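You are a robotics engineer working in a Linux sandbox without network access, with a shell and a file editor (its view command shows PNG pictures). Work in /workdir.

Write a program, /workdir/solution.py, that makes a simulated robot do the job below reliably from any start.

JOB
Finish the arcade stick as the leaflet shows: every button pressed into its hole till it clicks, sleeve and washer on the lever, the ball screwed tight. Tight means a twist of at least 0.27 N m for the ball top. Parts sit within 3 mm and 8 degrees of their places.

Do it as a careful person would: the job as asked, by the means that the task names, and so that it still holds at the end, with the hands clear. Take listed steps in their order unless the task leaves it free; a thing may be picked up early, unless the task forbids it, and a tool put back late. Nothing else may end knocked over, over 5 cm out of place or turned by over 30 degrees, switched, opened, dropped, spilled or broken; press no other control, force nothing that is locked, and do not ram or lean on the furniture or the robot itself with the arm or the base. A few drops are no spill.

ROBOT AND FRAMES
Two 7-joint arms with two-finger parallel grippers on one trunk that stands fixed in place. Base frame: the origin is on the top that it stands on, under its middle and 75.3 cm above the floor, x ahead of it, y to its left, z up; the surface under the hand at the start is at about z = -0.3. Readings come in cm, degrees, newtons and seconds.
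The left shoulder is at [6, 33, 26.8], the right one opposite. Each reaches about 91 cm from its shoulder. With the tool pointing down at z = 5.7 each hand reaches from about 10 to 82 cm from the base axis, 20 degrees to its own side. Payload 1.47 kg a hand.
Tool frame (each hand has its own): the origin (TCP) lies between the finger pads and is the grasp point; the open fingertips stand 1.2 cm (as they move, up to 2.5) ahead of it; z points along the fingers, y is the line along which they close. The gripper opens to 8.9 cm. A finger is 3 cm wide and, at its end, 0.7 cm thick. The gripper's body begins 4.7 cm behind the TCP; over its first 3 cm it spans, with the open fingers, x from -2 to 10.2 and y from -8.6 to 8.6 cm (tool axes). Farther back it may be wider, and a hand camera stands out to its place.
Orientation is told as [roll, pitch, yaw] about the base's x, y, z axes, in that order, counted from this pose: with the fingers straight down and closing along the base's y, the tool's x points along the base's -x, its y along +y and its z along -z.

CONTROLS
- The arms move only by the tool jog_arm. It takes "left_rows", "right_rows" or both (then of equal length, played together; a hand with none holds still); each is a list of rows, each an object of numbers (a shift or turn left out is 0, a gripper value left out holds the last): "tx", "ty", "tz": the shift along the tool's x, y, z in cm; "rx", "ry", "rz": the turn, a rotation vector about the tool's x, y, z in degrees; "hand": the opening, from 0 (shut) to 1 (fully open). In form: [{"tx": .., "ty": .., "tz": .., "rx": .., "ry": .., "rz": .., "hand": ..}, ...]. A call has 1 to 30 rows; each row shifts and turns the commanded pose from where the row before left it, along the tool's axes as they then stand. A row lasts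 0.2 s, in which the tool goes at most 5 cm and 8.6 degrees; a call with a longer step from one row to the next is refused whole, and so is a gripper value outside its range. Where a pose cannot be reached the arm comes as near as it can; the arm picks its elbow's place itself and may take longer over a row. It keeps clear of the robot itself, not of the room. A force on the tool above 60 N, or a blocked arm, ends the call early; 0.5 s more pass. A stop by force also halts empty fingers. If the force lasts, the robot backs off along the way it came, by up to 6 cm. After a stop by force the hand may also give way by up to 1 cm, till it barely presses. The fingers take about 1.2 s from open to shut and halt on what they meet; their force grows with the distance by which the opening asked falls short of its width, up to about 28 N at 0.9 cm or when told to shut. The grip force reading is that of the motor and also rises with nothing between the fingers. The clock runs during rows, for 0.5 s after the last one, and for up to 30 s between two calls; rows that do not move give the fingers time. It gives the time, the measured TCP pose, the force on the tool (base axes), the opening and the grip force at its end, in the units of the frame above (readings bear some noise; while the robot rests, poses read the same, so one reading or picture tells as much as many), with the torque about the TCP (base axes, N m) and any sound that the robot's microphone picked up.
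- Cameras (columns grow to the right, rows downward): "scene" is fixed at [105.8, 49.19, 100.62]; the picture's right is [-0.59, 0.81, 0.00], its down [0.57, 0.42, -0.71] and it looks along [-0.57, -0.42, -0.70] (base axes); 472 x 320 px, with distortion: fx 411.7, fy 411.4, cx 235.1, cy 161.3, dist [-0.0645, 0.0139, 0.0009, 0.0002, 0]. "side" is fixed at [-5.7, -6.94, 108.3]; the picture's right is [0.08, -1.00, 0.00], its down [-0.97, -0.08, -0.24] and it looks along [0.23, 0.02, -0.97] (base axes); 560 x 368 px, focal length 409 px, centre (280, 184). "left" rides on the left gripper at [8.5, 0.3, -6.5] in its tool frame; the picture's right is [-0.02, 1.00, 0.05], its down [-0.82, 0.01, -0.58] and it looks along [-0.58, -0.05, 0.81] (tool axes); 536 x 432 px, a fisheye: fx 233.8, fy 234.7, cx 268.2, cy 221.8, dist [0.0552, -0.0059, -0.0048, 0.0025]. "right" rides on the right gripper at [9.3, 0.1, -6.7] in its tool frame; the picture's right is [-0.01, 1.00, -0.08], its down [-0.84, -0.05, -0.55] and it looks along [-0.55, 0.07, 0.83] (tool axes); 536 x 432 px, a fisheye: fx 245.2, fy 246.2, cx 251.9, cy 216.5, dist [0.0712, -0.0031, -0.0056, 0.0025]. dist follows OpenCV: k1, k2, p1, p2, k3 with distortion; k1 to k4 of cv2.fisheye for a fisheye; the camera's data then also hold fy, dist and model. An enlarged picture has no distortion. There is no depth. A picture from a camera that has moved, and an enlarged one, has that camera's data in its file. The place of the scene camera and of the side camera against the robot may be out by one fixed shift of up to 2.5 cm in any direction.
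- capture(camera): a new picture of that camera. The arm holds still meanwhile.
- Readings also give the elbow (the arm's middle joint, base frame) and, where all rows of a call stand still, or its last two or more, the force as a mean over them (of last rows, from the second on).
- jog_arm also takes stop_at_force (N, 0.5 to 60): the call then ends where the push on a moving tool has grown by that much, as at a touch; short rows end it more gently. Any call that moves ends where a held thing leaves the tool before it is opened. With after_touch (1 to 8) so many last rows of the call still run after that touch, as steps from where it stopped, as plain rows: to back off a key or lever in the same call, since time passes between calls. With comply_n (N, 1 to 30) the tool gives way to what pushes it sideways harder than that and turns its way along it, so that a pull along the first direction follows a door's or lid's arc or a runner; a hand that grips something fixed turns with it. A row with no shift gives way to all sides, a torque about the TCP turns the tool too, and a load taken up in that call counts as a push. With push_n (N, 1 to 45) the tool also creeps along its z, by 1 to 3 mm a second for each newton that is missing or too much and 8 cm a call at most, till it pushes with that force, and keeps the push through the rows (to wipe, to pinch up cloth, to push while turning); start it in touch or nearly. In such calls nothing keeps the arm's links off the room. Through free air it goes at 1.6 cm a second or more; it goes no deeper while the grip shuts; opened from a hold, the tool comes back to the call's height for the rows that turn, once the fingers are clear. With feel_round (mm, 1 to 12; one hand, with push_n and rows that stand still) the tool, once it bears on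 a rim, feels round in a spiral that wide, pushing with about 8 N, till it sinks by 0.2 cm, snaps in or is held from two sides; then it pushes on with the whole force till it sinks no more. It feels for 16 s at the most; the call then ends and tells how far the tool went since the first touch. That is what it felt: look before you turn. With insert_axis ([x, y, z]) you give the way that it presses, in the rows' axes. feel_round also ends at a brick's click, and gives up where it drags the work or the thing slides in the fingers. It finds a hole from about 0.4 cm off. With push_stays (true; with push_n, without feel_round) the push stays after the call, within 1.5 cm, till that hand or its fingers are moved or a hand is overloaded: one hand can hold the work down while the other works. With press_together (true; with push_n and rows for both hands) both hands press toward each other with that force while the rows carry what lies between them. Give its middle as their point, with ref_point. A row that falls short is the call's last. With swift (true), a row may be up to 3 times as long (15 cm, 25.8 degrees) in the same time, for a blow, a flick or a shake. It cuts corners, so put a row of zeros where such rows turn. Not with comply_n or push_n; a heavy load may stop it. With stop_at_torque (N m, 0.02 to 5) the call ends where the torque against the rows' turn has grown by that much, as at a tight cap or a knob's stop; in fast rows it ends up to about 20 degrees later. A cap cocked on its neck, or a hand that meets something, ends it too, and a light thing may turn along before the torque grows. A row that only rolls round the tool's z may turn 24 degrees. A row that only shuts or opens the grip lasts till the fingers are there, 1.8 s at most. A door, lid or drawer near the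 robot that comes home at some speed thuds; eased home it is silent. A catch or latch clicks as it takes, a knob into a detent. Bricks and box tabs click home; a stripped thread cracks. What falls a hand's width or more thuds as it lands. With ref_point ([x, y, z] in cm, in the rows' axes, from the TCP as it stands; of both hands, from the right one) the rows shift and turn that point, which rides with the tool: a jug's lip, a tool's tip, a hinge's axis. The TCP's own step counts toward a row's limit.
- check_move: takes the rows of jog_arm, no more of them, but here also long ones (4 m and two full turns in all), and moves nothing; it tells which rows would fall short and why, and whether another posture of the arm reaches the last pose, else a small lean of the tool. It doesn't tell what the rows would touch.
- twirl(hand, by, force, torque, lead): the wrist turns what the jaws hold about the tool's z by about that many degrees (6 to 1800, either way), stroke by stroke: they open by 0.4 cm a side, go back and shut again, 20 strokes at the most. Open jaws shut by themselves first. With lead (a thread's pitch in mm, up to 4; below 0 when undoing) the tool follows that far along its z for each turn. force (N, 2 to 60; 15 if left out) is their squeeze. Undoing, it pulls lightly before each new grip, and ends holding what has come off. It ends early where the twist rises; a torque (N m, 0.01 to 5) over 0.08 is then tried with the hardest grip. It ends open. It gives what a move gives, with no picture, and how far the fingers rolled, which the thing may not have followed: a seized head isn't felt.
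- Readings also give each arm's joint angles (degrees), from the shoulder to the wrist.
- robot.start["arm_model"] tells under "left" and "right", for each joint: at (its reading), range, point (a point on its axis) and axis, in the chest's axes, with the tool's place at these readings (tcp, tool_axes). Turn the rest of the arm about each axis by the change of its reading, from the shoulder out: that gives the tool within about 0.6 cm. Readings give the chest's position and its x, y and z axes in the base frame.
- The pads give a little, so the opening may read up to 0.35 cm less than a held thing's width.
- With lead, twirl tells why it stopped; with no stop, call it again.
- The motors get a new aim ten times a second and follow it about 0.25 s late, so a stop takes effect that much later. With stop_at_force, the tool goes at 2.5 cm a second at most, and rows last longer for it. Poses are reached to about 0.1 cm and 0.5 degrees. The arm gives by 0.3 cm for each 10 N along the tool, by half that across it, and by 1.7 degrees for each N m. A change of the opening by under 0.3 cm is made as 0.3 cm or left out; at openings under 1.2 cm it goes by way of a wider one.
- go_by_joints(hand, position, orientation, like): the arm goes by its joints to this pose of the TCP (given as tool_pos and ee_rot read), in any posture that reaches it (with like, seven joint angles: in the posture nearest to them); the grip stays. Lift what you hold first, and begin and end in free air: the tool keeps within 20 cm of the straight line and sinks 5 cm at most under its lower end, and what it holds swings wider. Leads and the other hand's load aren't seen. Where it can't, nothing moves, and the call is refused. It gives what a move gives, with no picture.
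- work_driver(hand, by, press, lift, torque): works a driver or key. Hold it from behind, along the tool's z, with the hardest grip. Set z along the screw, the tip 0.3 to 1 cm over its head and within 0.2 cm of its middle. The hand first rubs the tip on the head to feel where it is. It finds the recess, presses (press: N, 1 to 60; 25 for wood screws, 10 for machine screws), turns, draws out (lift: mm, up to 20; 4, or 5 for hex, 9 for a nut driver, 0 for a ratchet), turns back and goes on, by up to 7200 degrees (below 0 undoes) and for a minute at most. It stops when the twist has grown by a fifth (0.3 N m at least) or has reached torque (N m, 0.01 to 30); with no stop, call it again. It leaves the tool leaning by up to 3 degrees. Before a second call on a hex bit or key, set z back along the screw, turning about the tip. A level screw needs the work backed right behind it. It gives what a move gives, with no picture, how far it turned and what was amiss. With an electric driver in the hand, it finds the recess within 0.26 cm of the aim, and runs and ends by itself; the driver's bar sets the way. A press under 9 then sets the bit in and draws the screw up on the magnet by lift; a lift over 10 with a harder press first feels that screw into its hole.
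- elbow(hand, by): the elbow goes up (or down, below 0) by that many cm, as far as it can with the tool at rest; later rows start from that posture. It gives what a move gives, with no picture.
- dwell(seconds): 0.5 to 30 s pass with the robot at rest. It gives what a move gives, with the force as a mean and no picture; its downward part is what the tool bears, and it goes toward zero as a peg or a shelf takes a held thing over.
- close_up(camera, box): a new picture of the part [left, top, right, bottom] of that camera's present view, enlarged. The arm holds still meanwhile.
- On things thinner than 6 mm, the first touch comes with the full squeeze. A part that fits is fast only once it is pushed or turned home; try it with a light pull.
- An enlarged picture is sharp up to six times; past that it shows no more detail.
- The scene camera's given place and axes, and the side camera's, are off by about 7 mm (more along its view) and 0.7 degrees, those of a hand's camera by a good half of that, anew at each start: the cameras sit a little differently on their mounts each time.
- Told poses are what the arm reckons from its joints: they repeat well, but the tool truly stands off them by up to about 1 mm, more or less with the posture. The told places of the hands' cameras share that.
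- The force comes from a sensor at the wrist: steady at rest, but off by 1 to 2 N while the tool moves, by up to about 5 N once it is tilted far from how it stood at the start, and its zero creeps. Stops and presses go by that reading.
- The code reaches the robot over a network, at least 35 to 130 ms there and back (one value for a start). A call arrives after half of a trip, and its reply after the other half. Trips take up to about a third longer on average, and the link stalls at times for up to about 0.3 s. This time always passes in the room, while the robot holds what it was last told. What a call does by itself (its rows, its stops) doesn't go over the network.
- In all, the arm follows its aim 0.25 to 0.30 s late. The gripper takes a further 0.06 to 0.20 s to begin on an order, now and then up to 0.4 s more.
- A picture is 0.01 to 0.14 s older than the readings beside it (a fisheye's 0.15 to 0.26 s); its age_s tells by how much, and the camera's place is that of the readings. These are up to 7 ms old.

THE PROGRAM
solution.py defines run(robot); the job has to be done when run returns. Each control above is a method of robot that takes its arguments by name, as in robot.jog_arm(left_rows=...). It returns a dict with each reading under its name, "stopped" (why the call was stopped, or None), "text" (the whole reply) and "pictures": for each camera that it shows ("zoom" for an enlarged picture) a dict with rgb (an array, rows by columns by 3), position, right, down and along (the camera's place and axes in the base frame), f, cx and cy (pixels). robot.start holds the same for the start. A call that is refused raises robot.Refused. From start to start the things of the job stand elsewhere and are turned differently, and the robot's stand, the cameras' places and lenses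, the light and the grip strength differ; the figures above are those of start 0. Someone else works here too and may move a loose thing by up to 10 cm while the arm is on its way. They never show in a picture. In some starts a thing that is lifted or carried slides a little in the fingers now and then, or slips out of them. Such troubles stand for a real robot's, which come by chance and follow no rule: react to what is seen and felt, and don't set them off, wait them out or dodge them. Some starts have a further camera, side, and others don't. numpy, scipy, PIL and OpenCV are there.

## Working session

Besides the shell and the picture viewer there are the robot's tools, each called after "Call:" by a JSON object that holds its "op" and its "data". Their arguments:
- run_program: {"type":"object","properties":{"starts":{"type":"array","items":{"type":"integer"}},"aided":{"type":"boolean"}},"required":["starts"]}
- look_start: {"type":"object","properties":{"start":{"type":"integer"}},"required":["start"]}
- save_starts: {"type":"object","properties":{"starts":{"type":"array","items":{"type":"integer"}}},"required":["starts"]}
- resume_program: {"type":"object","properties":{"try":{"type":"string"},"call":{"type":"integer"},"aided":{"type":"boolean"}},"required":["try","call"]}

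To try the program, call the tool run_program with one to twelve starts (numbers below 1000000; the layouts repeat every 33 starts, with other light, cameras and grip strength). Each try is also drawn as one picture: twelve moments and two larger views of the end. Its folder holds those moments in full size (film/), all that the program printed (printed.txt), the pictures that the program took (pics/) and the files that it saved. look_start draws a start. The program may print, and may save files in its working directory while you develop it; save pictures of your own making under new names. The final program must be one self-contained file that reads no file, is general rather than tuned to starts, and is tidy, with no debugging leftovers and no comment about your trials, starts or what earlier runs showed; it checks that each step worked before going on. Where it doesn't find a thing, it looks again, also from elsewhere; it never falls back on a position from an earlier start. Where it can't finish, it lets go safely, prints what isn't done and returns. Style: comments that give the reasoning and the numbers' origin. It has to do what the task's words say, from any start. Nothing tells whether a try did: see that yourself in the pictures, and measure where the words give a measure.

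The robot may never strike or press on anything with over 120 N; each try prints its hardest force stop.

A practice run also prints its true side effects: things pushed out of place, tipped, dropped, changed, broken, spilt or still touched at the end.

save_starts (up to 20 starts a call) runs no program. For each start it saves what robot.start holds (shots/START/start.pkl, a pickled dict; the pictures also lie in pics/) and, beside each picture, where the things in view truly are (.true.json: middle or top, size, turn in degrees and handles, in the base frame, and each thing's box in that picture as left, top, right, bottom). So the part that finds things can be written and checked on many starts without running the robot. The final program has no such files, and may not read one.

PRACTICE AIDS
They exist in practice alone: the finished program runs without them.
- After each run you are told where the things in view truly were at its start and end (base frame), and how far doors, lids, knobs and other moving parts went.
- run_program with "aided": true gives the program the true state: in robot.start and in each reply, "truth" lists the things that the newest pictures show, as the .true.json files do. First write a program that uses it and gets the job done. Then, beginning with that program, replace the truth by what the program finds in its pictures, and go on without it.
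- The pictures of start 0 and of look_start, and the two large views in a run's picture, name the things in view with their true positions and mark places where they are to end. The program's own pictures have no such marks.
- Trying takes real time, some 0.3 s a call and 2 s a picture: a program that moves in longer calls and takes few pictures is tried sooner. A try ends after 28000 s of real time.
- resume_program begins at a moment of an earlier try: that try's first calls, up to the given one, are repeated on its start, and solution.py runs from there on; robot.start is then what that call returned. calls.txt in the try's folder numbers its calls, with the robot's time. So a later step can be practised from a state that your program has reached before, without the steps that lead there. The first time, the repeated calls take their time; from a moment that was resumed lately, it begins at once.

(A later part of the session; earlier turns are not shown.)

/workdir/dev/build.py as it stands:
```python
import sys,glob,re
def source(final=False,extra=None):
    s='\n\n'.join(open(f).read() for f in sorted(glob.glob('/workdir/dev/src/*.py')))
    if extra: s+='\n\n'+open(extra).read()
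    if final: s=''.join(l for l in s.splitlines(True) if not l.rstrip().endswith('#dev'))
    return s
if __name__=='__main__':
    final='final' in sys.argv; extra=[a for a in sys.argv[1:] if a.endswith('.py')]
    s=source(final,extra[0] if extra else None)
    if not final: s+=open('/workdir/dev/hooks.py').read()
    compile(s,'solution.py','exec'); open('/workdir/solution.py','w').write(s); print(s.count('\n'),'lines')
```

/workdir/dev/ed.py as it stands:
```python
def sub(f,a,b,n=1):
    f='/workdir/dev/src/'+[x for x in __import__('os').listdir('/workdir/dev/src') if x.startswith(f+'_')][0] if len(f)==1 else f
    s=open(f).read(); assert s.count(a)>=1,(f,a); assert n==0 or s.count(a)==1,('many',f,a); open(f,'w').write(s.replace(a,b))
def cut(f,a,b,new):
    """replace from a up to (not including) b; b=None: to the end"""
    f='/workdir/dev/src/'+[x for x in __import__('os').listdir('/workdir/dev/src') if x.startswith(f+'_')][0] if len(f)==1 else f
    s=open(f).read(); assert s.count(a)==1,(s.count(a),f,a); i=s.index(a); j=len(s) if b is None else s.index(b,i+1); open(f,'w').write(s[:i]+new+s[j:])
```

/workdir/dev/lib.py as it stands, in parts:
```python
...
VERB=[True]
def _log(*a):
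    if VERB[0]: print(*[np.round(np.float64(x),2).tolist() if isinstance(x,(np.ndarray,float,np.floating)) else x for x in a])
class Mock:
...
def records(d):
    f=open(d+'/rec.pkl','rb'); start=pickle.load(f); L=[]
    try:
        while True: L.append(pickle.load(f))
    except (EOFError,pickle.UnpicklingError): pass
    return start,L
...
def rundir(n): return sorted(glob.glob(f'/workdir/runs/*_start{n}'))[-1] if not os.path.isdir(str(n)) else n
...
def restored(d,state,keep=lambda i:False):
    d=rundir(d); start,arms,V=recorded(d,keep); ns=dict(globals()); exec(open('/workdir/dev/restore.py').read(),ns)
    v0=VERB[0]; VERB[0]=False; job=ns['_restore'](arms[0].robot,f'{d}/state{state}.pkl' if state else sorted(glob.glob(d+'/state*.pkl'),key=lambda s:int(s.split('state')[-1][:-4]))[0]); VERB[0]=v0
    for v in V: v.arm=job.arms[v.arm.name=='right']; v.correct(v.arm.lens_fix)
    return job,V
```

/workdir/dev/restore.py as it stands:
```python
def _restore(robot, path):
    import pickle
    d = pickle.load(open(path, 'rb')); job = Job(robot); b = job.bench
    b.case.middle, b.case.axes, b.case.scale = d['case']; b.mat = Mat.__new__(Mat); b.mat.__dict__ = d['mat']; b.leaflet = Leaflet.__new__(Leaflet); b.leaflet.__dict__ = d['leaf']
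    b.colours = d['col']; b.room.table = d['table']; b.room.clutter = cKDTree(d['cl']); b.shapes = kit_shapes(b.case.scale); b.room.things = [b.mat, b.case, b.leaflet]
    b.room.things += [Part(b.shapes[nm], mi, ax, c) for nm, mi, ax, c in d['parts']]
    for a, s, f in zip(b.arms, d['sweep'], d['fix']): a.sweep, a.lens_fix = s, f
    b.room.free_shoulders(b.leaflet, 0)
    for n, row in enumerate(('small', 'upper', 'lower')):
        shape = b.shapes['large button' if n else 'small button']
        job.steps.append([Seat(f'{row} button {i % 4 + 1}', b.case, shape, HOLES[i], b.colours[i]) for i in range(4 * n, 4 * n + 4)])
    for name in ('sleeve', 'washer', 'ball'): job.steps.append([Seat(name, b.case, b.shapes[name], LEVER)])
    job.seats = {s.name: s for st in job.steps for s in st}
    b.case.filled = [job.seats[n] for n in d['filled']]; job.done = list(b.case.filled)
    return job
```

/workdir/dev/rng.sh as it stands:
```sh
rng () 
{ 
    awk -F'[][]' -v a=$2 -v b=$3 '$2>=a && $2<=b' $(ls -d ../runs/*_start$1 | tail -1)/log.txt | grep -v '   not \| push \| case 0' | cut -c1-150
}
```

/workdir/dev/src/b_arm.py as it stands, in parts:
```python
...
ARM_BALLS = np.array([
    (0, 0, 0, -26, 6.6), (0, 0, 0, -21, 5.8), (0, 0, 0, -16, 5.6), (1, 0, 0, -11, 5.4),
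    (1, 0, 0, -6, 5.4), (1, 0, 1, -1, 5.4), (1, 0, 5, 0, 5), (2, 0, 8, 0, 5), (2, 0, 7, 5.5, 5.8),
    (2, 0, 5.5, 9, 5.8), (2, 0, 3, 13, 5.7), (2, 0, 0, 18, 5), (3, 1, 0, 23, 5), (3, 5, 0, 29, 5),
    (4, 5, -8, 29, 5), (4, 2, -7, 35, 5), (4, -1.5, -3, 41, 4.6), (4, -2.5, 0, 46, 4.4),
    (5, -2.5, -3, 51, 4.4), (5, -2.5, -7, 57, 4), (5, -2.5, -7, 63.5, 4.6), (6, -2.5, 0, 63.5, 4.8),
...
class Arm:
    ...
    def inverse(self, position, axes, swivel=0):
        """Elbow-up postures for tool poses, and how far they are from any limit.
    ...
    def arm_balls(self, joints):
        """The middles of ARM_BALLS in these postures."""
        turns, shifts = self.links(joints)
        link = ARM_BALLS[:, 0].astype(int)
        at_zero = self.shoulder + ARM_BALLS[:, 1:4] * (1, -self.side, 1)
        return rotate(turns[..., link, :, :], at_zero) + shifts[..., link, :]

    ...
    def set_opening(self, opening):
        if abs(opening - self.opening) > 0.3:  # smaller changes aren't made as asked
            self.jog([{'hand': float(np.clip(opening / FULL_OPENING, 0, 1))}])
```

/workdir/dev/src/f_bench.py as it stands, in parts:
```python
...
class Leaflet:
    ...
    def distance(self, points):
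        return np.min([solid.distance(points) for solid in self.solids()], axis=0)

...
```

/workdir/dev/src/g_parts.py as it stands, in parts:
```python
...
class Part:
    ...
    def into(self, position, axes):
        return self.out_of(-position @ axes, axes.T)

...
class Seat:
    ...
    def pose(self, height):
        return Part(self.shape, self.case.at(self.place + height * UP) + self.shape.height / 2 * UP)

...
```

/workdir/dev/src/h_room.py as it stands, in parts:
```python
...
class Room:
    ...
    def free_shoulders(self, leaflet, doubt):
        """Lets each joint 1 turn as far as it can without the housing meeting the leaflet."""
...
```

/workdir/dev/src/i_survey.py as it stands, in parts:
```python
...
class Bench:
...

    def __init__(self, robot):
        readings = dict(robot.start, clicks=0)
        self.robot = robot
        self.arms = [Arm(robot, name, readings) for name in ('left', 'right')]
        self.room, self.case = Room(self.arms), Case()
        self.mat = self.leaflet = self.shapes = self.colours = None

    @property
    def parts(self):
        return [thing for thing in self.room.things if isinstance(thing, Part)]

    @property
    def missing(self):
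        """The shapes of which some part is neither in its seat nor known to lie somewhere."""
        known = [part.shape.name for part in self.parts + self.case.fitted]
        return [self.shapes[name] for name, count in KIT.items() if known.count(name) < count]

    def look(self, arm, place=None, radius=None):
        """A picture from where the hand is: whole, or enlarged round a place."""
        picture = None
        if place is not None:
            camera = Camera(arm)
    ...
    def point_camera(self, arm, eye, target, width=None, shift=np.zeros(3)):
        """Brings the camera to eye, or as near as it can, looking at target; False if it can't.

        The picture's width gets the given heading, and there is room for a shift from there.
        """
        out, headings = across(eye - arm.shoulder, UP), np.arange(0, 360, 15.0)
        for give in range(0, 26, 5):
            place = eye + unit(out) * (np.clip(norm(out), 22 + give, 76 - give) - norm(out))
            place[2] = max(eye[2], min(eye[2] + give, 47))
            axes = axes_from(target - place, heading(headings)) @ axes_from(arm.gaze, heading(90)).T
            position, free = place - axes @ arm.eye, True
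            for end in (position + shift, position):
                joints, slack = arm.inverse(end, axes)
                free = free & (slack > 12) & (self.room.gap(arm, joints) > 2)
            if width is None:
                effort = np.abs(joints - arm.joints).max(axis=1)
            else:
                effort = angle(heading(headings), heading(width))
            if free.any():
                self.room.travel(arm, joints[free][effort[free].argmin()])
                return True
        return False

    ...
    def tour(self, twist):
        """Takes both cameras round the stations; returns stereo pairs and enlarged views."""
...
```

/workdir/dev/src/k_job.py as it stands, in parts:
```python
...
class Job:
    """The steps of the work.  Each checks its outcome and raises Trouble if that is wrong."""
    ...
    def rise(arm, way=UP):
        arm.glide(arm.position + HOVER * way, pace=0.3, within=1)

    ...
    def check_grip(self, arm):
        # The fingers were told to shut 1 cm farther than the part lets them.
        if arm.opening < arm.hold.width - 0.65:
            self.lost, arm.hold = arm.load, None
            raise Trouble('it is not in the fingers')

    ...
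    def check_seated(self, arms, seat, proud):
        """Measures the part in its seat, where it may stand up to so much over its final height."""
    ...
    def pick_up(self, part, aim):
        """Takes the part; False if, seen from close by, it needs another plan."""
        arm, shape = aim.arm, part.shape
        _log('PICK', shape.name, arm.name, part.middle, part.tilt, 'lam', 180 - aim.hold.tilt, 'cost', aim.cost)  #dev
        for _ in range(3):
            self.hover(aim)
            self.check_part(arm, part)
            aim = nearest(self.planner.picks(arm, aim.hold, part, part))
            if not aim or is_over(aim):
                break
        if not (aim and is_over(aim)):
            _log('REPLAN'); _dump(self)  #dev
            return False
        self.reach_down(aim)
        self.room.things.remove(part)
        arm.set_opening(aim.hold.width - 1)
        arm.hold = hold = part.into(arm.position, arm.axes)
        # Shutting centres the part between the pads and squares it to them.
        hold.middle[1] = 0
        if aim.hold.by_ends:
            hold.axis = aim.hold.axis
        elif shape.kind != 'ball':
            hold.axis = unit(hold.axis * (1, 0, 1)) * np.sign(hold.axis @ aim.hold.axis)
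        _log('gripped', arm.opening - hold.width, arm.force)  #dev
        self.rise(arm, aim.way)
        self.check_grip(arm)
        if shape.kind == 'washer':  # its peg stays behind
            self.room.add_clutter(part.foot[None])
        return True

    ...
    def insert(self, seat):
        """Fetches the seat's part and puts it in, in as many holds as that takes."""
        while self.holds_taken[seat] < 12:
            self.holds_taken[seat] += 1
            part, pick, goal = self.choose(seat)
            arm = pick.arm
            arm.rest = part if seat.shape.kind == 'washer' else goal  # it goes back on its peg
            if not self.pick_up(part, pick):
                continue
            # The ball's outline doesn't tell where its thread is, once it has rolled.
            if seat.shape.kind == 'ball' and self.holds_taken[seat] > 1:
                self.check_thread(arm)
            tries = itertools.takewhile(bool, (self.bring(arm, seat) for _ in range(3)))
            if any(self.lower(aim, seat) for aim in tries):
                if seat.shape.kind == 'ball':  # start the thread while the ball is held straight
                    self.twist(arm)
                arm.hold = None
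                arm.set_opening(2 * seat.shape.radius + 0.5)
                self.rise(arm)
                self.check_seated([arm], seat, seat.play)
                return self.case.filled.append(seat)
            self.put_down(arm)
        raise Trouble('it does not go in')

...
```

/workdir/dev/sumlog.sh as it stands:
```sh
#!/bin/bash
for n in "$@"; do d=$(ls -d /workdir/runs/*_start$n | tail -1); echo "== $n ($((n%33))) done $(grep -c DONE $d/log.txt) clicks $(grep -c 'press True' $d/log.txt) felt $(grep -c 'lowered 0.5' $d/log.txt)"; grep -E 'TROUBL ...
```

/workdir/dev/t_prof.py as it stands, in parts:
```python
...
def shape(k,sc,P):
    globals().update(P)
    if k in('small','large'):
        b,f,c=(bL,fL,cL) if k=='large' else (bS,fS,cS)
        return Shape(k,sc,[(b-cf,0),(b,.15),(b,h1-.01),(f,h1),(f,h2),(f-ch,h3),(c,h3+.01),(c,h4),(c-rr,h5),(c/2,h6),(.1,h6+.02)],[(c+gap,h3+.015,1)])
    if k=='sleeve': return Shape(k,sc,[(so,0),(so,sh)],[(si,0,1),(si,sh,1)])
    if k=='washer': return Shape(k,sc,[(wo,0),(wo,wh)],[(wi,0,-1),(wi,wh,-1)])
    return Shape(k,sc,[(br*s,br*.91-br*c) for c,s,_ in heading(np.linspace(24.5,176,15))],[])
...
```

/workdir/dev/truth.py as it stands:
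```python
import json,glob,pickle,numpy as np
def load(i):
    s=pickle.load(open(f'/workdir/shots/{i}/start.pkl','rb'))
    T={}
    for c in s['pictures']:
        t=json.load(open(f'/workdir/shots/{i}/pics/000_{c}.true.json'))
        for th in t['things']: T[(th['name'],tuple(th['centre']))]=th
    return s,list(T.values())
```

```bash
cd /workdir/dev; N=14 ./sumlog.sh 59 63 54 62 46; . ./rng.sh; rng 40 0 290 | cut -c1-135
```

```text
== 59 (26) done 15 clicks 12 felt 5
[120]   < jog_arm 82.4  ['the right upper arm leant on something, up to 38 N']
[128]   < go_by_joints 87.0  ['the right upper arm leant on something, up to 30 N']
[150] CLOSER ball [52.18, 1.74, 2.47] 0.5
[601] twirl TIGHT 51.0 2 [38.6, -26.96, 10.67] [11.0, -15.0, -1.0, 155.0, -0.0, 40.0, -58.0]
[606] real 1410.71 cpu 77.42
== 63 (30) done 15 clicks 12 felt 3
[385] PUT [57.46, -7.33, 2.35] 84.0 4.33
[403] PUT [57.46, -7.33, 2.13] 0.0 11.29
[419] TROUBLE upper button 4 it is not in the fingers
[655] twirl TIGHT 30.0 2 [58.08, 9.18, 10.72] [25.0, 27.0, -0.0, 101.0, 0.0, 52.0, 67.0]
[659] real 1542.69 cpu 96.28
== 54 (21) done 15 clicks 12 felt 2
[175] TROUBLE small button 1 it is no longer where it was seen
[593] twirl TIGHT 11.0 2 [52.01, -3.06, 10.69] [35.0, 29.0, 4.0, 98.0, -3.0, 53.0, 64.0]
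[597] real 1309.63 cpu 68.06
== 62 (29) done 15 clicks 12 felt 5
[148] CLOSER ball [47.45, 16.02, 2.12] 0.62
[329] PUT [38.3, -24.63, 1.98] 84.0 0.56
[374] PUT [38.3, -24.63, 2.0] 84.0 1.4
[623] twirl TIGHT 41.0 2 [51.39, -8.42, 10.48] [13.0, 18.0, 17.0, 116.0, -7.0, 47.0, -50.0]
[627] real 1630.8 cpu 170.3
== 46 (13) done 15 clicks 12 felt 3
[553] twirl TIGHT 88.0 3 [49.08, 28.12, 11.12] [-4.0, 3.0, 10.0, 134.0, -1.0, 43.0, -28.0]
[558] real 1247.54 cpu 65.44
[13] leaflet 4758 3451 [28.29, 0.58, 13.55] [21.62, 15.6] [0.83, -0.26, 0.5]
[13] sweep left 22.2 [-120.0, 120.0] 6.6 -66.0
[13] sweep right 58.9 [-120.0, 120.0] 1.74 -26.0
[18] case search 0.61 [55.51, -6.64, 4.82] 81
[150] calibrated 20 0.9 [55.39, -6.62, 4.58] 0.99 [0.12, -0.16, 1.11, -0.32, 0.32, 0.01] [0.28, -0.1, 0.74, 0.24, 0.04, 0.2]
[150] mat 0.49 [57.19, -6.92, 0.27] 80.0
[150] leaflet 6163 4417 [28.03, 0.69, 12.81] [21.55, 15.6] [0.83, -0.25, 0.5]
[150] plan 0.76 0.41 [10.0, -10.4, -0.0]
[150] sweep left -61.6 [-120.0, 120.0] 8.62 -66.0
[150] sweep right 19.9 [-120.0, 120.0] 4.31 -24.0
[150] found 0 small button [69.98, 27.71, 0.59] 0.0 0.84 0.54 [191.0, 83.0, 40.0]
[150] found 0 large button [56.82, 28.0, 0.59] 0.0 0.79 0.32 [201.0, 148.0, 41.0]
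[150] found 0 large button [63.86, 16.66, 1.53] 0.0 0.77 0.33 [204.0, 146.0, 40.0]
[150] found 0 large button [68.33, -0.0, 1.53] 0.0 0.76 0.3 [38.0, 68.0, 148.0]
[150] found 0 large button [66.22, -28.63, 1.53] 0.0 0.76 0.32 [36.0, 69.0, 155.0]
[150] found 0 small button [65.91, -43.9, 0.59] 0.0 0.74 0.48 [188.0, 75.0, 29.0]
[150] found 0 washer [50.85, 17.01, 1.61] 0.0 0.74 0.3 [80.0, 71.0, 75.0]
[150] found 0 large button [44.21, 3.61, 1.53] 0.0 0.72 0.27 [36.0, 97.0, 51.0]
[150] found 0 large button [57.05, -38.35, 1.53] 0.0 0.71 0.25 [41.0, 115.0, 58.0]
[150] found 0 small button [65.03, 6.68, 1.53] 0.0 0.7 0.44 [187.0, 168.0, 179.0]
[150] found 0 small button [65.16, -34.69, 1.53] 0.0 0.67 0.39 [204.0, 182.0, 193.0]
[150] found 0 large button [33.65, -31.36, 0.59] 0.0 0.65 0.27 [174.0, 32.0, 52.0]
[150] found 1 large button [73.74, -20.11, 0.81] 83.77 0.76 0.37 [150.0, 33.0, 48.0]
[150] CLOSER ball [43.25, -36.24, 1.75] 0.55
[159] thread 0.0 [0.0, 0.0, 1.0]
[159] found 0 ball [43.26, -36.2, 1.84] 0.0 0.87 0.7 [140.0, 25.0, 38.0]
[159] CLOSER sleeve [40.54, 32.74, 0.36] 0.54
[170] found 0 sleeve [40.55, 32.87, 0.44] 0.0 0.64 0.64 [105.0, 98.0, 118.0]
[192] touched [-0.02, 0.03]
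[192] recalibrated 0.0 0.9 [55.38, -6.63, 4.59] 98.63 [0.12, -0.3, 1.05, -0.14, 0.33, -0.01] [0.29, -0.14, 0.75, 0.28, 0.05, 0.22]
[192] PICK small button left [65.03, 6.68, 1.53] 0.0 lam 0.0 cost 1.24
[196] hover 0.88 [-0.02, 0.0, 0.02] hue 0 ERR [0.01, 0.08, 0.05] tilt 0/0
[199] gripped -0.07 [-0.2, 0.5, 0.1]
[204] hold 0.71 [0.0, 0.01, -0.01] ERR [-0.04, -0.03, 0.04] tilt 0/0
[207] lowered 0 0.69 [0.02, 0.02, -0.05] [-0.1, 0.4, 0.1]
[210] seated 0.98 [0.07, 0.03, 0.34] 0.35 ERR [-0.01, -0.03, -0.19] tilt 0/0
[218] press True 0.14 0.22 [-0.2, 0.4, 0.1]
[219] DONE small button 1 249.1
[219] PICK small button left [69.98, 27.71, 0.6] 0.0 lam 0.0 cost 0.0
[223] hover 0.8 [0.03, 0.04, 0.01] hue 2 ERR [0.01, 0.05, 0.01] tilt 0/0
[226] gripped -0.07 [-0.3, 0.4, 0.3]
[231] hold 0.76 [-0.03, -0.04, -0.02] ERR [-0.13, 0.0, -0.05] tilt 1/1
[234] lowered 0 0.69 [-0.01, 0.01, 0.52] [-0.1, 0.7, 0.4]
[235] lowered 0.5 0.69 [0.03, 0.45, -0.28] [0.1, -0.4, 0.4]
[236]   < jog_arm 293.3 stopped in row 1 (left hand): the force on the tool passed its limit at 60 N (the readings are from after the s
[236] TROUBLE small button 2 the left arm stopped: stopped in row 1 (left hand): the force on the tool passed its limit at 60 N (the re
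[236] PICK small button right [65.91, -43.9, 0.6] 0.0 lam 0.0 cost 0.0
[242] hover 0.7 [-0.06, -0.02, 0.0] hue 7 ERR [0.05, -0.03, -0.0] tilt 2/0
[245] gripped 0.02 [-0.1, -0.4, 0.0]
[250] hold 0.72 [-0.1, -0.04, -0.02] ERR [-0.08, -0.02, -0.0] tilt 0/0
[253] lowered 0 0.69 [0.08, 0.03, 1.56] [-0.5, -0.4, 0.3]
[255] hold 0.73 [0.08, 0.05, -0.02] ERR [0.04, -0.05, -0.06] tilt 0/0
[258] lowered 0 0.69 [0.03, 0.06, 1.58] [-0.3, -0.3, 0.0]
[260] hold 0.74 [-0.01, 0.01, -0.02] ERR [-0.05, 0.03, -0.05] tilt 0/0
[263] lowered 0 0.69 [0.05, -0.0, 1.59] [-0.4, -0.4, 0.0]
[267] hold 0.86 [0.01, -0.03, -0.02] ERR [0.01, -0.04, -0.06] tilt 0/0
[267] PUT [56.37, 11.5, 1.57] 0.0 0.01
[270] down [-0.01, -0.06, 0.02] [0.0, -0.4, 0.4]
[273] hover 0.89 [-0.03, -0.02, 0.02] hue 3 ERR [0.02, 0.02, 0.09] tilt 0/0
[273] PICK small button right [56.32, 11.42, 1.57] 0.0 lam 0.0 cost 0.0
[274] hover 0.89 [0.01, 0.01, 0.02] hue 3 ERR [0.03, 0.03, 0.09] tilt 0/0
[277] gripped -0.07 [-0.3, -0.5, 0.1]
[281] hold 0.77 [-0.04, 0.02, -0.02] ERR [0.0, 0.04, -0.07] tilt 0/1
[284] lowered 0 0.69 [0.03, 0.04, 1.62] [-0.3, -0.5, 0.5]
[286] hold 0.77 [0.02, 0.01, -0.01] ERR [-0.01, -0.03, -0.11] tilt 0/0
[289] lowered 0 0.69 [-0.01, 0.05, 1.62] [-0.4, -0.4, 0.4]
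```

```bash
cd /workdir/dev; export OMP_NUM_THREADS=1; cat > t1.py <<'E'
from lib import *
start,L=records(rundir(40))
for c in range(233,240):
    name,k,r,dt,where=L[c-1]; print(c,name,where[-4:],str(k)[:200]); print('   ',r['left_tool_pos'],r['left_wrist_force'],r['left_grip_width'],r['stopped'],[l for l in r['text'].split('\n') if 'heard' in l or 'went' in l])
E
python3 t1.py; cat t_j.py; python3 t_j.py 59 84 135 | cut -c1-170;  . ./rng.sh; rng 59 0 150 | grep -v found
```

```text
233 jog_arm ['lower', 'glide', 'jog', 'call'] {'left_rows': [{'tx': -0.02752731053814929, 'ty': -0.07487099141152828, 'tz': 1.6049900945776683, 'rx': -0.118267177428259, 'ry': 0.2225819890893861, 'rz': -0.20033390056086728}, {'tx': -0.03349407290
    [50.16, -3.59, 9.15] [-0.1, 0.5, 0.1] 2.44 None []
234 jog_arm ['lower', 'feel', 'jog', 'call'] {'left_rows': [{'tx': -0.0027394618422682, 'ty': 0.00037470594584640236, 'tz': 0.08995699787226574, 'rx': 0.0, 'ry': 0.0, 'rz': 0.0}, {'tx': -0.0027394618422682, 'ty': 0.00037470594584640236, 'tz': 0.
    [50.13, -3.54, 7.96] [-0.1, 0.7, 0.4] 2.44 stopped in row 16 (left hand): the force on the tool changed by as much as was asked; the commanded pose now lies on the row's line, as far along as the tool got []
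235 jog_arm ['<genexpr>', 'lower', 'jog', 'call'] {'left_rows': [{'tz': 0.0}, {'tz': 0.0}], 'push_n': 3, 'feel_round': 5, 'insert_axis': [-0.005235963831419579, -0.00174530444136891, 0.9999847691815927]}
    [50.17, -3.1, 7.16] [0.1, -0.4, 0.4] 2.44 None ['the left tool went since the first touch: [0.06, 0.43, 0.01]']
236 jog_arm ['insert', 'set_opening', 'jog', 'call'] {'left_rows': [{'hand': 0.33871001310136756}]}
    [50.22, -3.11, 7.17] [-0.3, 1.0, 1.2] 3.04 stopped in row 1 (left hand): the force on the tool passed its limit at 60 N (the readings are from after the stop); the commanded pose is now the measured one []
237 go_by_joints ['make_way', 'travel', 'swing', 'call'] {'hand': 'left', 'position': [15.289050324437554, 52.85934338242774, 66.76952525128843], 'orientation': [-0.00166255636051921, 14.99966234143829, -115.03244899408215], 'like': [-65.0, -20.0, 0.0, 55.0
    [15.3, 52.85, 66.84] [-0.1, 0.5, 0.2] 3.04 None []
238 jog_arm ['travel', 'glide', 'jog', 'call'] {'left_rows': [{'tx': -0.014627772556620988, 'ty': -0.014227080110942788, 'tz': 0.06897465373325237, 'rx': 0.26727077224008894, 'ry': -0.10067036476141851, 'rz': 0.12764451091982382}, {'tz': 0.0}, {'t
    [15.32, 52.87, 66.67] [-0.2, 0.6, 0.1] 3.04 None []
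239 jog_arm ['hover', 'set_opening', 'jog', 'call'] {'right_rows': [{'hand': 0.417361698494626}]}
    [15.32, 52.86, 66.67] [-0.2, 0.6, 0.1] 3.04 None []
from lib import *
# joints and modelled gaps to the leaflet for a range of calls
d=rundir(sys.argv[1]); a,b=int(sys.argv[2]),int(sys.argv[3]); job,_=restored(d,int(sys.argv[4]) if len(sys.argv)>4 else 0); start,L=records(d); l=job.bench.leaflet
print('leaflet',l.middle,l.half,l.axes[:,2],[x.sweep for x in job.arms],[x.swivels for x in job.arms])
for i in range(a,b+1):
    n,k,r,dt,w=L[i-1]
    if isinstance(r,str) or n in('capture','close_up'): continue
    h=k.get('hand') or ('left' if 'left_rows' in k else 'right'); arm=job.arms[h=='right']; q=np.array(r[h+'_joint angles'])
    g=l.solids()[0].distance(arm.arm_balls(q))-ARM_BALLS[:,4]
    print(i,n[:6],h[0],w[-3:-1],q.round(),'like',np.round(k.get('like',[])),'pos',np.round(r[h+'_tool_pos']),'gap %.1f ball %d'%(g.min(),g.argmin()))
leaflet [19.68 -5.57 13.49] [21.82 15.6 ] [ 0.72 -0.48  0.49] [array([-120.,  120.]), array([-120.,  120.])] [[0], [0, 28]]
84 go_by_ l ['travel', 'swing'] [-62. -20.  -1.  54.  -1. 130.   1.] like [-65. -20.   0.  55.   0. 130.   0.] pos [15. 53. 67.] gap 11.3 ball 7
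85 jog_ar l ['glide', 'jog'] [-62. -20.  -1.  56.  -1. 130.   1.] like [] pos [15. 53. 67.] gap 11.3 ball 7
86 go_by_ r ['travel', 'swing'] [ -21.  -53.   16.  127.   24.   98. -143.] like [ -20.  -53.   16.  127.   24.   97. -143.] pos [ 30. -23.  41.] gap 1.2 ball 8
87 jog_ar r ['glide', 'jog'] [ -21.  -53.   16.  126.   24.   98. -143.] like [] pos [ 30. -23.  42.] gap 1.3 ball 8
90 jog_ar r ['glide', 'jog'] [ -23.  -39.   24.  119.   25.   90. -140.] like [] pos [ 37. -21.  42.] gap 2.1 ball 0
102 go_by_ r ['travel', 'swing'] [ -38.  -29.   -3.  118.   20.  103. -158.] like [ -42.  -29.    0.  118.   21.  103. -160.] pos [ 32. -44.  39.] gap 2.1 ball 0
103 jog_ar r ['glide', 'jog'] [ -38.  -29.   -3.  118.   20.  103. -158.] like [] pos [ 32. -44.  39.] gap 2.1 ball 0
106 jog_ar r ['glide', 'jog'] [ -36.  -42.    2.  127.   24.  104. -152.] like [] pos [ 29. -36.  39.] gap 2.1 ball 0
116 go_by_ r ['travel', 'swing'] [-36. -55.  -1. 132.   9.  96. -20.] like [-38. -55.   0. 132.  10.  96. -21.] pos [ 25. -43.  40.] gap 1.4 ball 9
117 jog_ar r ['glide', 'jog'] [-36. -55.  -1. 132.   9.  96. -20.] like [] pos [ 25. -43.  40.] gap 1.4 ball 9
120 jog_ar r ['glide', 'jog'] [-37. -61. -10. 133.   1. 102. -27.] like [] pos [ 18. -46.  40.] gap 0.5 ball 9
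128 go_by_ r ['travel', 'swing'] [-19.   6.  18.  82. -12. 101. 117.] like [-20.   6.  19.  82. -12. 101. 117.] pos [ 52. -40.  40.] gap 2.1 ball 0
129 jog_ar r ['glide', 'jog'] [-20.   6.  18.  82. -12. 101. 117.] like [] pos [ 52. -40.  40.] gap 2.1 ball 0
132 jog_ar r ['glide', 'jog'] [-22.  14.  14.  72. -15. 102. 110.] like [] pos [ 54. -48.  40.] gap 2.1 ball 0
[13] leaflet 4935 3622 [19.76, -5.59, 13.41] [21.57, 15.6] [0.72, -0.48, 0.51]
[13] sweep left 16.6 [-120.0, 120.0] 8.37 -50.0
[13] sweep right -58.3 [-120.0, -20.0] -1.43 16.0
[16] case search 0.62 [41.7, -19.2, 4.82] 60
[120]   < jog_arm 82.4  ['the right upper arm leant on something, up to 38 N']
[128]   < go_by_joints 87.0  ['the right upper arm leant on something, up to 30 N']
[150] calibrated 21 0.9 [41.51, -19.34, 5.31] 0.99 [0.27, 0.01, -0.61, 0.25, -0.07, -0.12] [-0.1, 0.34, 0.01, -0.35, -0.23, -0.3]
[150] mat 0.47 [42.11, -21.44, 0.98] 53.0
[150] leaflet 7360 5681 [19.68, -5.57, 13.6] [21.82, 15.6] [0.72, -0.48, 0.49]
[150] plan 0.78 0.42 [10.1, -10.8, -0.0]
[150] sweep left -62.0 [-120.0, 120.0] 11.01 -50.0
[150] sweep right -8.1 [-120.0, 120.0] 0.72 16.0
[150] CLOSER ball [52.18, 1.74, 2.47] 0.5
```

```bash
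cd /workdir/dev; export OMP_NUM_THREADS=1; . ./rng.sh; rng 63 372 450; echo; rng 62 316 392; cat > t1.py <<'E'
from lib import *
F=[]
for n in (63,62,59):
    start,L=records(rundir(n))
    for name,k,r,dt,where in L:
        if name=='jog_arm' and where[-5:-3]==['pick_up','rise']:
            h='left' if 'left_rows' in k else 'right'; F.append((r[h+'_gripper_force'],r[h+'_grip_width']))
print(sorted(F)[:8],max(F))
E
python3 t1.py
```

```text
[372] DONE upper button 3 525.7
[372] PICK large button right [82.16, -9.49, 1.45] 82.33 lam 105.0 cost 3.94
[378] hover 0.73 [-0.04, 0.01, 0.01] hue 1 ERR [0.02, 0.02, 0.07] tilt 82/84
[381] gripped -0.05 [0.2, 0.4, 0.1]
[385] hold 0.72 [0.12, -0.03, -0.01] ERR [0.18, -0.02, -0.05] tilt 84/85
[385] PUT [57.46, -7.33, 2.35] 84.0 4.33
[388] down [-0.0, 0.09, 0.16] [0.5, 0.2, 0.4]
[391] hover 0.73 [-0.12, -0.15, 0.02] hue 3 ERR [0.04, 0.01, -0.03] tilt 84/83
[391] PICK large button right [57.34, -7.39, 2.35] 83.99 lam 60.0 cost 2.79
[395] hover 0.87 [0.06, 0.01, 0.04] hue 3 ERR [0.11, 0.02, -0.01] tilt 84/83
[398] gripped -0.02 [0.1, 0.6, 0.4]
[403] hold 0.84 [-0.01, -0.01, -0.02] ERR [0.14, 0.03, -0.03] tilt 0/1
[403] PUT [57.46, -7.33, 2.13] 0.0 11.29
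[406] down [-0.07, -0.03, 0.18] [-0.3, 0.9, -0.6]
[409] hover 0.85 [0.01, 0.03, 0.02] hue 4 ERR [-0.01, -0.04, -0.05] tilt 2/0
[409] PICK large button left [58.37, 35.38, 2.15] 0.0 lam 0.0 cost 0.0
[415] hover 0.87 [0.04, 0.08, 0.03] hue 2 ERR [0.01, 0.16, -0.02] tilt 1/0
[418] gripped -1.02 [-0.2, 0.0, -0.1]
[419] TROUBLE upper button 4 it is not in the fingers
[428] found 0 large button [62.17, 31.92, 2.13] 0.0 0.72 0.72 [36.0, 76.0, 166.0]
[428] PICK large button left [57.39, -7.34, 2.13] 0.0 lam 0.0 cost 0.0
[432] hover 0.77 [0.12, 0.09, -0.01] hue 0 ERR [0.11, 0.05, -0.07] tilt 1/0
[435] gripped -0.02 [-0.1, -0.2, -0.5]
[440] hold 0.9 [-0.0, -0.02, -0.02] ERR [-0.16, -0.04, -0.04] tilt 0/0
[443] lowered 0 0.69 [-0.07, -0.02, -0.06] [0.4, 0.0, -0.5]
[446] seated 0.9 [0.05, -0.03, 0.3] 1.53 ERR [0.04, 0.09, -0.15] tilt 0/0

[316] press True 0.12 0.3 [0.1, -0.2, -1.0]
[317] DONE upper button 1 419.9
[317] PICK large button left [73.41, 20.46, 1.07] 84.0 lam 90.0 cost 0.55
[321] hover 0.9 [0.1, 0.11, 0.01] hue 1 ERR [0.11, -0.04, -0.02] tilt 84/84
[324] gripped -0.09 [0.2, 0.1, -1.3]
[329] hold 0.97 [-0.03, -0.01, 0.01] ERR [0.07, 0.0, 0.04] tilt 84/84
[329] PUT [38.3, -24.63, 1.98] 84.0 0.56
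[332] down [-0.0, -0.02, 0.0] [0.3, -0.1, -0.9]
[335] hover 0.9 [0.02, 0.03, 0.02] hue 2 ERR [0.11, -0.02, 0.0] tilt 84/84
[335] PICK large button right [38.31, -24.62, 1.99] 84.15 lam 22.5 cost 15.9
[341] hover 0.77 [-0.09, -0.02, 0.02] hue 1 ERR [0.02, -0.04, 0.0] tilt 84/84
[344] gripped 0.03 [1.0, 1.6, 0.2]
[349] hold 0.86 [0.05, 0.0, -0.01] ERR [0.07, 0.05, 0.04] tilt 0/1
[352] lowered 0 0.5 [-0.02, -0.05, 0.04] [0.2, 0.7, -1.2]
[355] seated 0.95 [0.04, -0.06, 0.28] 0.28 ERR [-0.11, 0.04, -0.28] tilt 0/0
[362] press True 0.13 0.28 [0.3, -0.1, -0.1]
[363] DONE upper button 2 534.8
[363] PICK large button right [47.49, -36.64, 1.07] 83.82 lam 82.5 cost 1.55
[367] hover 0.77 [0.03, -0.08, 0.02] hue 5 ERR [-0.08, -0.02, -0.01] tilt 84/84
[370] gripped 0.03 [-0.2, 0.3, 0.2]
[374] hold 0.95 [0.03, 0.01, 0.0] ERR [0.01, 0.01, 0.03] tilt 84/84
[374] PUT [38.3, -24.63, 2.0] 84.0 1.4
[377] down [-0.04, 0.06, 0.08] [0.1, -0.3, 0.2]
[380] hover 0.85 [-0.03, 0.33, 0.03] hue 6 ERR [-0.06, -0.04, -0.07] tilt 84/83
[380] PICK large button right [38.24, -24.24, 2.0] 84.0 lam 22.5 cost 15.31
[384] hover 0.65 [-0.0, 0.03, 0.01] hue 5 ERR [-0.06, -0.01, -0.08] tilt 84/83
[387] gripped 0.03 [0.8, 1.9, 0.2]
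[392] hold 0.79 [0.01, -0.02, -0.02] ERR [0.03, -0.02, 0.07] tilt 0/2
[(0.0, 2.08), (21.7, 3.27), (21.8, 3.44), (22.1, 3.0), (22.5, 3.04), (22.9, 2.56), (22.9, 2.56), (22.9, 3.04)] (28.0, 3.39)
```

```bash
cd /workdir/dev; export OMP_NUM_THREADS=1; cat > /tmp/e.py <<'E'
import sys; sys.path.insert(0,'/workdir/dev')
from ed import *
sub('b','''    @property
    def force(self):
''','''    @property
    def squeeze(self):
        return self.readings[self.name + '_gripper_force']

    @property
    def force(self):
''')
sub('k','''        # The fingers were told to shut 1 cm farther than the part lets them.
        if arm.opening < arm.hold.width - 0.65:
''','''        # The fingers were told to shut 1 cm farther than the part lets them, which takes 20 N.
        if arm.opening < arm.hold.width - 0.65 or arm.squeeze < 5:
''')
sub('k','''        arm.set_opening(aim.hold.width - 1)
        arm.hold = hold = part.into(arm.position, arm.axes)
''','''        arm.hold = hold = part.into(arm.position, arm.axes)
''')
sub('k','''        _log('gripped',''','''        arm.set_opening(hold.width - 1)
        _log('gripped',''')
sub('k','''                arm.hold = None
                arm.set_opening(2 * seat.shape.radius + 0.5)
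                self.rise(arm)
                self.check_seated([arm], seat, seat.play)
                return self.case.filled.append(seat)
''','''                # It counts as astray till it has been seen in its seat.
                self.lost, arm.hold = seat.pose(seat.home), None
                arm.set_opening(2 * seat.shape.radius + 0.5)
                self.rise(arm)
                self.check_seated([arm], seat, seat.play)
                self.case.filled.append(seat)
                self.lost = None
                return
''')
sub('i','''            for end in (position + shift, position):
                joints, slack = arm.inverse(end, axes)
''','''            # During a shift, the robot lets the elbow swivel by some 12 degrees.
            for end, swivel in ((position + shift, -12), (position + shift, 12), (position, 0)):
                joints, slack = arm.inverse(end, axes, swivel * shift.any())
''')
E
python3 /tmp/e.py; python3 build.py; cat > t1.py <<'E'
from lib import *
F=[]
for d in glob.glob('../runs/02[45]_*'):
    start,L=records(d)
    for i,(name,k,r,dt,where) in enumerate(L):
        if name=='jog_arm' and ('lower' in where or 'bring' in where) and 'make_way' not in where:
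            h='left' if 'left_rows' in k else 'right'; F.append((r[h+'_gripper_force'],r[h+'_grip_width'],d[-8:],i+1))
print(sorted(F)[:6],max(F))
E
python3 t1.py; cat t_mock.py; cat > t2.py <<'E'
from lib import *
VERB[0]=False
for n in (59,40,156,94,43,46,37):
    job,_=restored(n,0); m=Mock(n%33); j=Job(m); b=j.bench; o=job.bench
    b.case=o.case; b.room.free_shoulders(o.leaflet,2.5); l=copy.copy(o.leaflet); l.half=l.half+1; b.room.things=[l]
    out=[]
    class V:
        def shows(s,p): return np.zeros(3)
    def look(arm,*a): out.append((arm.name[0],arm.joints.round().astype(int)[:3].tolist(),round(float((o.leaflet.distance(arm.arm_balls(arm.joints))-ARM_BALLS[:,4])[8:].min()),1))); return V()
    b.look=look; b.tiles=lambda *a:[]
    try: b.tour(0)
    except Trouble as e: print(e)
    print(n,len(out)//2,[x for x in out if x[2]<3])
E
python3 t2.py
```

```text
2353 lines
[(16.3, 3.15, '_start40', 581), (16.3, 3.32, '_start46', 496), (16.3, 3.32, '_start46', 500), (16.4, 3.15, '_start40', 583), (16.4, 3.16, '_start54', 537), (16.4, 3.16, '_start54', 542)] (28.3, 3.13, '_start35', 602)
from lib import *
import lib
class Stop(Exception): pass
def sp(*a): raise Stop
lib.standing_points=sp
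for i in range(33):
    m=Mock(i); b=Bench(m); log=[]
    for a in b.arms:
        m.A[a.name].sweep=np.array([-170,170]); q=a.joints; p,R=a.position,a.axes; p[2]=max(p[2],40); j,s=a.inverse(p,R); a.readings.update(m.put(a.name,j if s>0 else q)); log.append(round(float(s)))
    b.look=lambda arm,*a: log.append((arm.name[0],Camera(arm).eye.round().tolist(),arm.joints.round().tolist()))
    for a in b.arms: a.glide=lambda *a,**k:None; a.follow=lambda *a,**k:None
    try: b.glance()
    except Stop: pass
    except Trouble as e: log.append(e)
    print(i,*log[:3],[a.position.round().tolist() for a in b.arms if norm(a.joints-a.parked)<1],''.join(m.n))
the right hand fell 15.4 cm short of its aim
59 9 [('r', [-62, -66, 30], -0.1), ('r', [-62, -55, 41], 2.5), ('r', [-62, -55, -2], 2.3)]
the right hand fell 12.4 cm short of its aim
40 8 []
no free way for the right arm
156 0 []
the left hand fell 3.6 cm short of its aim
94 5 [('l', [-29, -53, 46], 1.1), ('l', [-29, -53, 39], 1.1), ('l', [-29, -32, 6], 2.1), ('l', [-29, -42, -1], 1.5), ('l', [-29, -44, -14], 1.5), ('l', [-29, -56, -7], 0.9)]
the left hand fell 3.3 cm short of its aim
43 0 []
46 10 [('l', [-71, -90, 36], -0.4), ('l', [-71, -87, 36], -0.3)]
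the left hand fell 4.8 cm short of its aim
37 3 []
```

```bash
cd /workdir/dev; export OMP_NUM_THREADS=1; sed -i 's/^    out=\[\]/    out=[]\n    for a in b.arms: m.A[a.name].sweep=a.sweep; a.readings.update(m.put(a.name,a.parked))/' t2.py; python3 t2.py
```

```text
59 10 [('r', [-20, -49, 21], 1.5), ('r', [-20, -34, 28], 2.7), ('r', [-30, -42, 0], 2.7), ('r', [-42, -51, 0], 2.1), ('r', [-66, -55, 0], 2.6)]
40 10 []
156 10 [('l', [34, 27, -58], 2.5)]
94 10 []
43 10 []
46 10 []
37 10 [('r', [32, 25, -35], 2.8), ('r', [32, 29, -20], 2.5)]
```

```bash
cd /workdir/dev; cat src/d_edges.py src/e_case.py; grep -nv '#dev$' src/*.py | awk -F: '{l=$0; sub(/^[^:]*:[^:]*:/,"",l); if (length(l)>100) n[$1]++} END{for(f in n) print f, n[f]}'
```

```text
# ------------------------------------------------------------------------------------ edges
# Things are measured by laying their outline over the edges in the pictures.  An outline is points
# and the tangents there, which run anticlockwise round the inside as the camera sees it.

# From red, green and blue to brightness and two colour differences.  These count double, since a
# shadow changes them little.
OPPONENT = (unit(np.array([[1.0, 1, 1], [1, -1, 0], [1, 1, -2]])) * [[1], [2], [2]]).T


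def circle(middle, radius, count):
    spokes = heading(np.arange(count) * 360 / count)
    return middle + radius * spokes, np.cross(UP, spokes)


def rectangle(middle, half, spacing):
    corners = middle + np.array([(-1, -1, 0), (1, -1, 0), (1, 1, 0), (-1, 1, 0)]) * (*half, 0)
    sides = []
    for a, b in zip(corners, np.roll(corners, -1, axis=0)):
        points = np.linspace(a, b, int(norm(b - a) / spacing) + 3)[1:-1]
        sides.append((points, np.broadcast_to(unit(b - a), points.shape)))
    return join(sides)


def join(tuples):
    return tuple(np.concatenate(arrays) for arrays in zip(*tuples))


def grid(middle, axes, half, step):
    """Points of a plane as the rows and columns of an image."""
    x, y = (np.arange(-round(h / step), round(h / step) + 1) * step for h in half)
    return middle + x[:, None] * axes[:, 0] + y[:, None, None] * axes[:, 1]


def gradient(image):
    """The change from pixel to pixel, along the rows (real) and down the columns (imaginary)."""
    return (cv2.Scharr(image, -1, 1, 0) + 1j * cv2.Scharr(image, -1, 0, 1)) / 32


def blur(field, sigma):
    return ndimage.gaussian_filter(field, sigma, truncate=2.5)


def find_edges(view, points, tangents, reach, brighter=0):
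    """Looks across an outline, up to reach to either side, for the strongest edge.

    brighter is 1 where the outside has to be the brighter, -1 the inside, and 0 for any edge.
    Returns the outward normals, how far along them the edges lie, and their weights, 0 to 1.
    """
    normals = unit(np.cross(tangents, view.eye - points))
    step = max(0.6 / view.detail(points.mean(axis=0)), reach / 14)
    count = max(round(reach / step), 2)
    offsets = np.arange(-count - 2, count + 3) * step
    lines = points[:, None] + offsets[:, None] * normals[:, None]
    along = np.array([-2, 0, 2])[:, None, None, None] * step * tangents[:, None]
    colours = view.colours(lines + along).mean(axis=0) @ OPPONENT
    change = colours[:, 2:] - colours[:, :-2]
    brighter = np.reshape(brighter, (-1, 1))
    strength = np.where(brighter == 0, norm(change) / 1.5, brighter * change[..., 0])
    before, at, after = strength[:, :-2], strength[:, 1:-1], strength[:, 2:]
    peaks = np.where((at > before) & (at >= after), np.maximum(at, 0), 0)
    offsets = offsets[2:-2]
    best = np.arange(len(points)), np.argmax(peaks * (1 - 0.5 * (offsets / offsets[0]) ** 2), axis=1)
    curve = np.maximum(2 * at - before - after, 1e-6)[best]
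    between = np.clip((after - before)[best] / (2 * curve), -0.5, 0.5)
    weights = peaks[best] ** 2 / (peaks[best] ** 2 + (2.5 * view.grain) ** 2)
    return normals, offsets[best[1]] + step * between, weights * view.shows(points)


def solve(rows, offsets, weights, spread, doubts, drift=0.0):
    """The step of the unknowns that best explains the edges' offsets, heedless of stray edges.

    rows tell how each offset depends on the unknowns.  doubts tell how far these may be off their
    first guess, from which they have moved by drift so far.
    """
    pull, step = (spread / np.array(doubts)) ** 2, np.zeros(rows.shape[1])
    for width in (3, 2, 1.5, 1, 1):
        trust = weights / (1 + ((offsets - rows @ step) / (width * spread)) ** 2) ** 2
        step = np.linalg.solve((rows.T * trust) @ rows + np.diag(pull),
                               rows.T @ (trust * offsets) - pull * drift)
    return step


def match(views, plane, outlines, tone=lambda colours: colours.max(axis=-1)):
    """Slides flat outlines (points, tangents, brighter) over a plane as the views show it.

    Returns the share of the best one that lies on edges, its index, and its place on the plane.
    """
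    step = norm(plane[0, 1] - plane[0, 0])
    field, seen = np.zeros(plane.shape[:2]), 0
    for view in (view for view in views if view.shows(plane[::8, ::8]).any()):
        slope, shown = gradient(tone(view.colours(plane))), view.shows(plane)
        field, seen = field + shown * slope / (np.abs(slope) + view.grain), seen + shown
    shape = [cv2.getOptimalDFTSize(n) for n in field.shape]
    spectrum = np.fft.fft2(blur(field / np.maximum(seen, np.max(seen) / 2 + 0.5), 0.7), shape)
    results = []
    for index, (points, tangents, brighter) in enumerate(outlines):
        stamp = np.zeros(shape, complex)
        column, row = np.round(points[:, :2] / step).astype(int).T
        np.add.at(stamp, (row, column), brighter * (tangents[:, 1] - 1j * tangents[:, 0]))
        score = np.fft.ifft2(spectrum * np.fft.fft2(stamp).conj()).real
        score = score[:plane.shape[0], :plane.shape[1]] / np.abs(brighter).sum()
        results.append((score.max(), index, plane.reshape(-1, 3)[score.argmax()]))
    return max(results, key=lambda result: result[0])


def median_colour(views, spots):
    """The median colour at each view's spots.  Hues are compared by the angle between colours."""
    colours = np.vstack([view.colours(points)[view.shows(points)] for view, points in zip(views, spots)])
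    return np.median(unit(colours), axis=0) * np.median(norm(colours)) if len(colours) else np.zeros(3)
# ------------------------------------------------------------------------------------ the case
# Sizes of the case and the parts were measured in enlarged pictures.  A kit may be some percent
# larger or smaller as a whole; that scale is taken from the case.  The case's frame lies in the
# middle of its panel, with x away from the lever and y towards the row of small holes.

CASE_HALF, CASE_HEIGHT = np.array([12.215, 8.39]), 4.37
MAT_HALF, MAT_THICKNESS = np.array([33.2, 15.55]), 0.95
# The holes in the order of the leaflet's steps: small ones, upper row, lower row.
HOLES = np.array([(x, y, 0) for ys in ((5.73,) * 4, (-0.753, 0.582, 0.582, 0.015),
                                       (-4.47, -3.134, -3.134, -3.709))
                  for x, y in zip((-1.34, 2.10, 5.635, 9.163), ys)])
HOLE_RADII = np.repeat([1.108, 1.402], [4, 8])
LEVER, LEVER_HEIGHT = np.array([-7.837, -1.327, 0]), 3.3
STRIPES, STRIPE_HALF = np.array([(x, 5.36, 0) for x in (-10.44, -9.57, -8.72)]), (0.31, 1.92)


def panel_outline(covered):
    """The panel's points, tangents and brighter side: holes, the logo's stripes, then the rim."""
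    pieces = [(circle(hole, radius, 20), -1 if has_button else 1)
              for hole, radius, has_button in zip(HOLES, HOLE_RADII, covered)]
    pieces += [(rectangle(stripe, STRIPE_HALF, 0.7), -1) for stripe in STRIPES]
    pieces += [(rectangle(0, CASE_HALF, 1.0), 1)]
    return join((*piece, np.full(len(piece[0]), brighter)) for piece, brighter in pieces)


class Case:
    def __init__(self):
        # The robot stands on the same table, so this height is right to a cm or so.
        self.middle = (MAT_THICKNESS + CASE_HEIGHT - 0.5) * UP
        self.axes, self.scale = np.eye(3), 1.0
        self.filled = []  # the seats that have their parts

    def at(self, points):
        return self.middle + self.scale * points @ self.axes.T

    @property
    def foot(self):
        return self.middle[2] - CASE_HEIGHT * self.scale

    @property
    def fitted(self):
        return [seat.pose(seat.home) for seat in self.filled]

    @property
    def covered(self):
        """For each hole, whether it has its button."""
        return [any(np.all(seat.place == hole) for seat in self.filled) for hole in HOLES]

    def inset(self, points):
        """How far the points lie inside the panel's edge."""
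        return np.min(CASE_HALF * self.scale - np.abs((points - self.middle) @ self.axes[:, :2]), axis=-1)

    def solids(self):
        half = np.append(CASE_HALF, CASE_HEIGHT / 2) * self.scale
        return [Box(self.middle - half[2] * UP, self.axes, half),
                Drum(self.at(LEVER + LEVER_HEIGHT / 2 * UP), UP, 0.3, LEVER_HEIGHT * self.scale),
                *(solid for part in self.fitted for solid in part.solids())]

    def search(self, views, near, half):
        """Looks for the panel, turned any way, round a place; True if it was found."""
        points, tangents, brighter = panel_outline(self.covered)
        turns = turn(np.arange(0, 360, 3.0)[:, None] * UP)
        plane = grid(np.append(near[:2], self.middle[2]), np.eye(3), half, 0.3)
        score, best, place = match(
            views, plane, [(self.scale * points @ t.T, tangents @ t.T, brighter) for t in turns])
        _log('case search', score, place, best * 3)  #dev
        if score > 0.28:  # the panel scores about 0.5, other things under 0.2
            self.middle, self.axes = place, turns[best]
        return score > 0.28

    def outline_from(self, eye):
        points, tangents, brighter = panel_outline(self.covered)
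        rim = np.any(np.abs(points[:, :2]) > CASE_HALF - 0.01, axis=1)
        covered = np.any(norm(points[:, None] - HOLES[self.covered]) < 2.2, axis=1)
        points, tangents = self.at(points), tangents @ self.axes.T
        # The near rim has the case's equally dark wall behind it.
        clear = ~covered & ~(rim & (dot(np.cross(tangents, UP), eye - points) > -1))
        pieces = [(points[clear], tangents[clear], brighter[clear])]
        for part in self.fitted:
            spokes, tangents, brighter = part.shape.outline_from(eye - part.middle, UP)
            above = np.flatnonzero((part.middle + spokes)[:, 2] > self.middle[2] - 0.005)[::3]
            pieces.append((part.middle + spokes[above], tangents[above], brighter[above]))
        return join(pieces)

    def refit(self, views):
        """Follows the case where it has slid a little."""
        return self.fit(views, (0.7, 0.4, 0.25, 0.15, 0.1), (0.5, 0.5, 0.02, 2, 1e-6))

    def fit(self, views, reaches, doubts, cameras=()):
        """Fits shift, yaw and scale to the views, and with them the given arms' camera mounts.

        Returns the share of the outline that lies on edges.
        """
        drift = np.concatenate([np.zeros(5)] + [arm.lens_fix for arm in cameras])
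        # The mounts are told to about 0.4 cm, twice that along the view, and 0.4 degrees.
        doubts = [*doubts, *(0.4, 0.4, 0.8, 0.4, 0.4, 0.4) * len(cameras)]
        for reach in reaches:
            equations = []
            for view in views:
                view.correct(view.arm.lens_fix)
                points, tangents, brighter = self.outline_from(view.eye)
                normals, offsets, weights = find_edges(view, points, tangents, reach, brighter)
                spokes = points - self.middle
                mount = np.hstack([-normals @ view.rows.T,
                                   np.radians(np.cross(points - view.eye, normals)) @ view.rows.T])
                rows = np.column_stack([normals, np.radians(np.cross(spokes, normals)[:, 2]),
                                        dot(spokes, normals),
                                        *[mount * (arm is view.arm) for arm in cameras]])
                sharp = min(view.detail(self.middle) / 15, 1) ** 2
                equations.append((rows, offsets, weights * sharp, view.shows(points) * sharp))
            rows, offsets, weights, most = join(equations)
            step = solve(rows, offsets, weights, reach / 3, doubts, drift)
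            drift += step
            self.middle, self.axes = self.middle + step[:3], turn(step[3] * UP) @ self.axes
            self.scale *= 1 + step[4]
            for arm, fix in zip(cameras, drift[5:].reshape(-1, 6)):
                arm.lens_fix = fix.copy()
        return np.sum(weights * (np.abs(offsets - rows @ step) < 0.06)) / max(most.sum(), 25)
src/h_room.py 1
src/e_case.py 1
src/k_job.py 17
src/i_survey.py 11
src/b_arm.py 1
src/j_plan.py 10
src/g_parts.py 12
src/c_view.py 1
src/f_bench.py 7
src/d_edges.py 3
```

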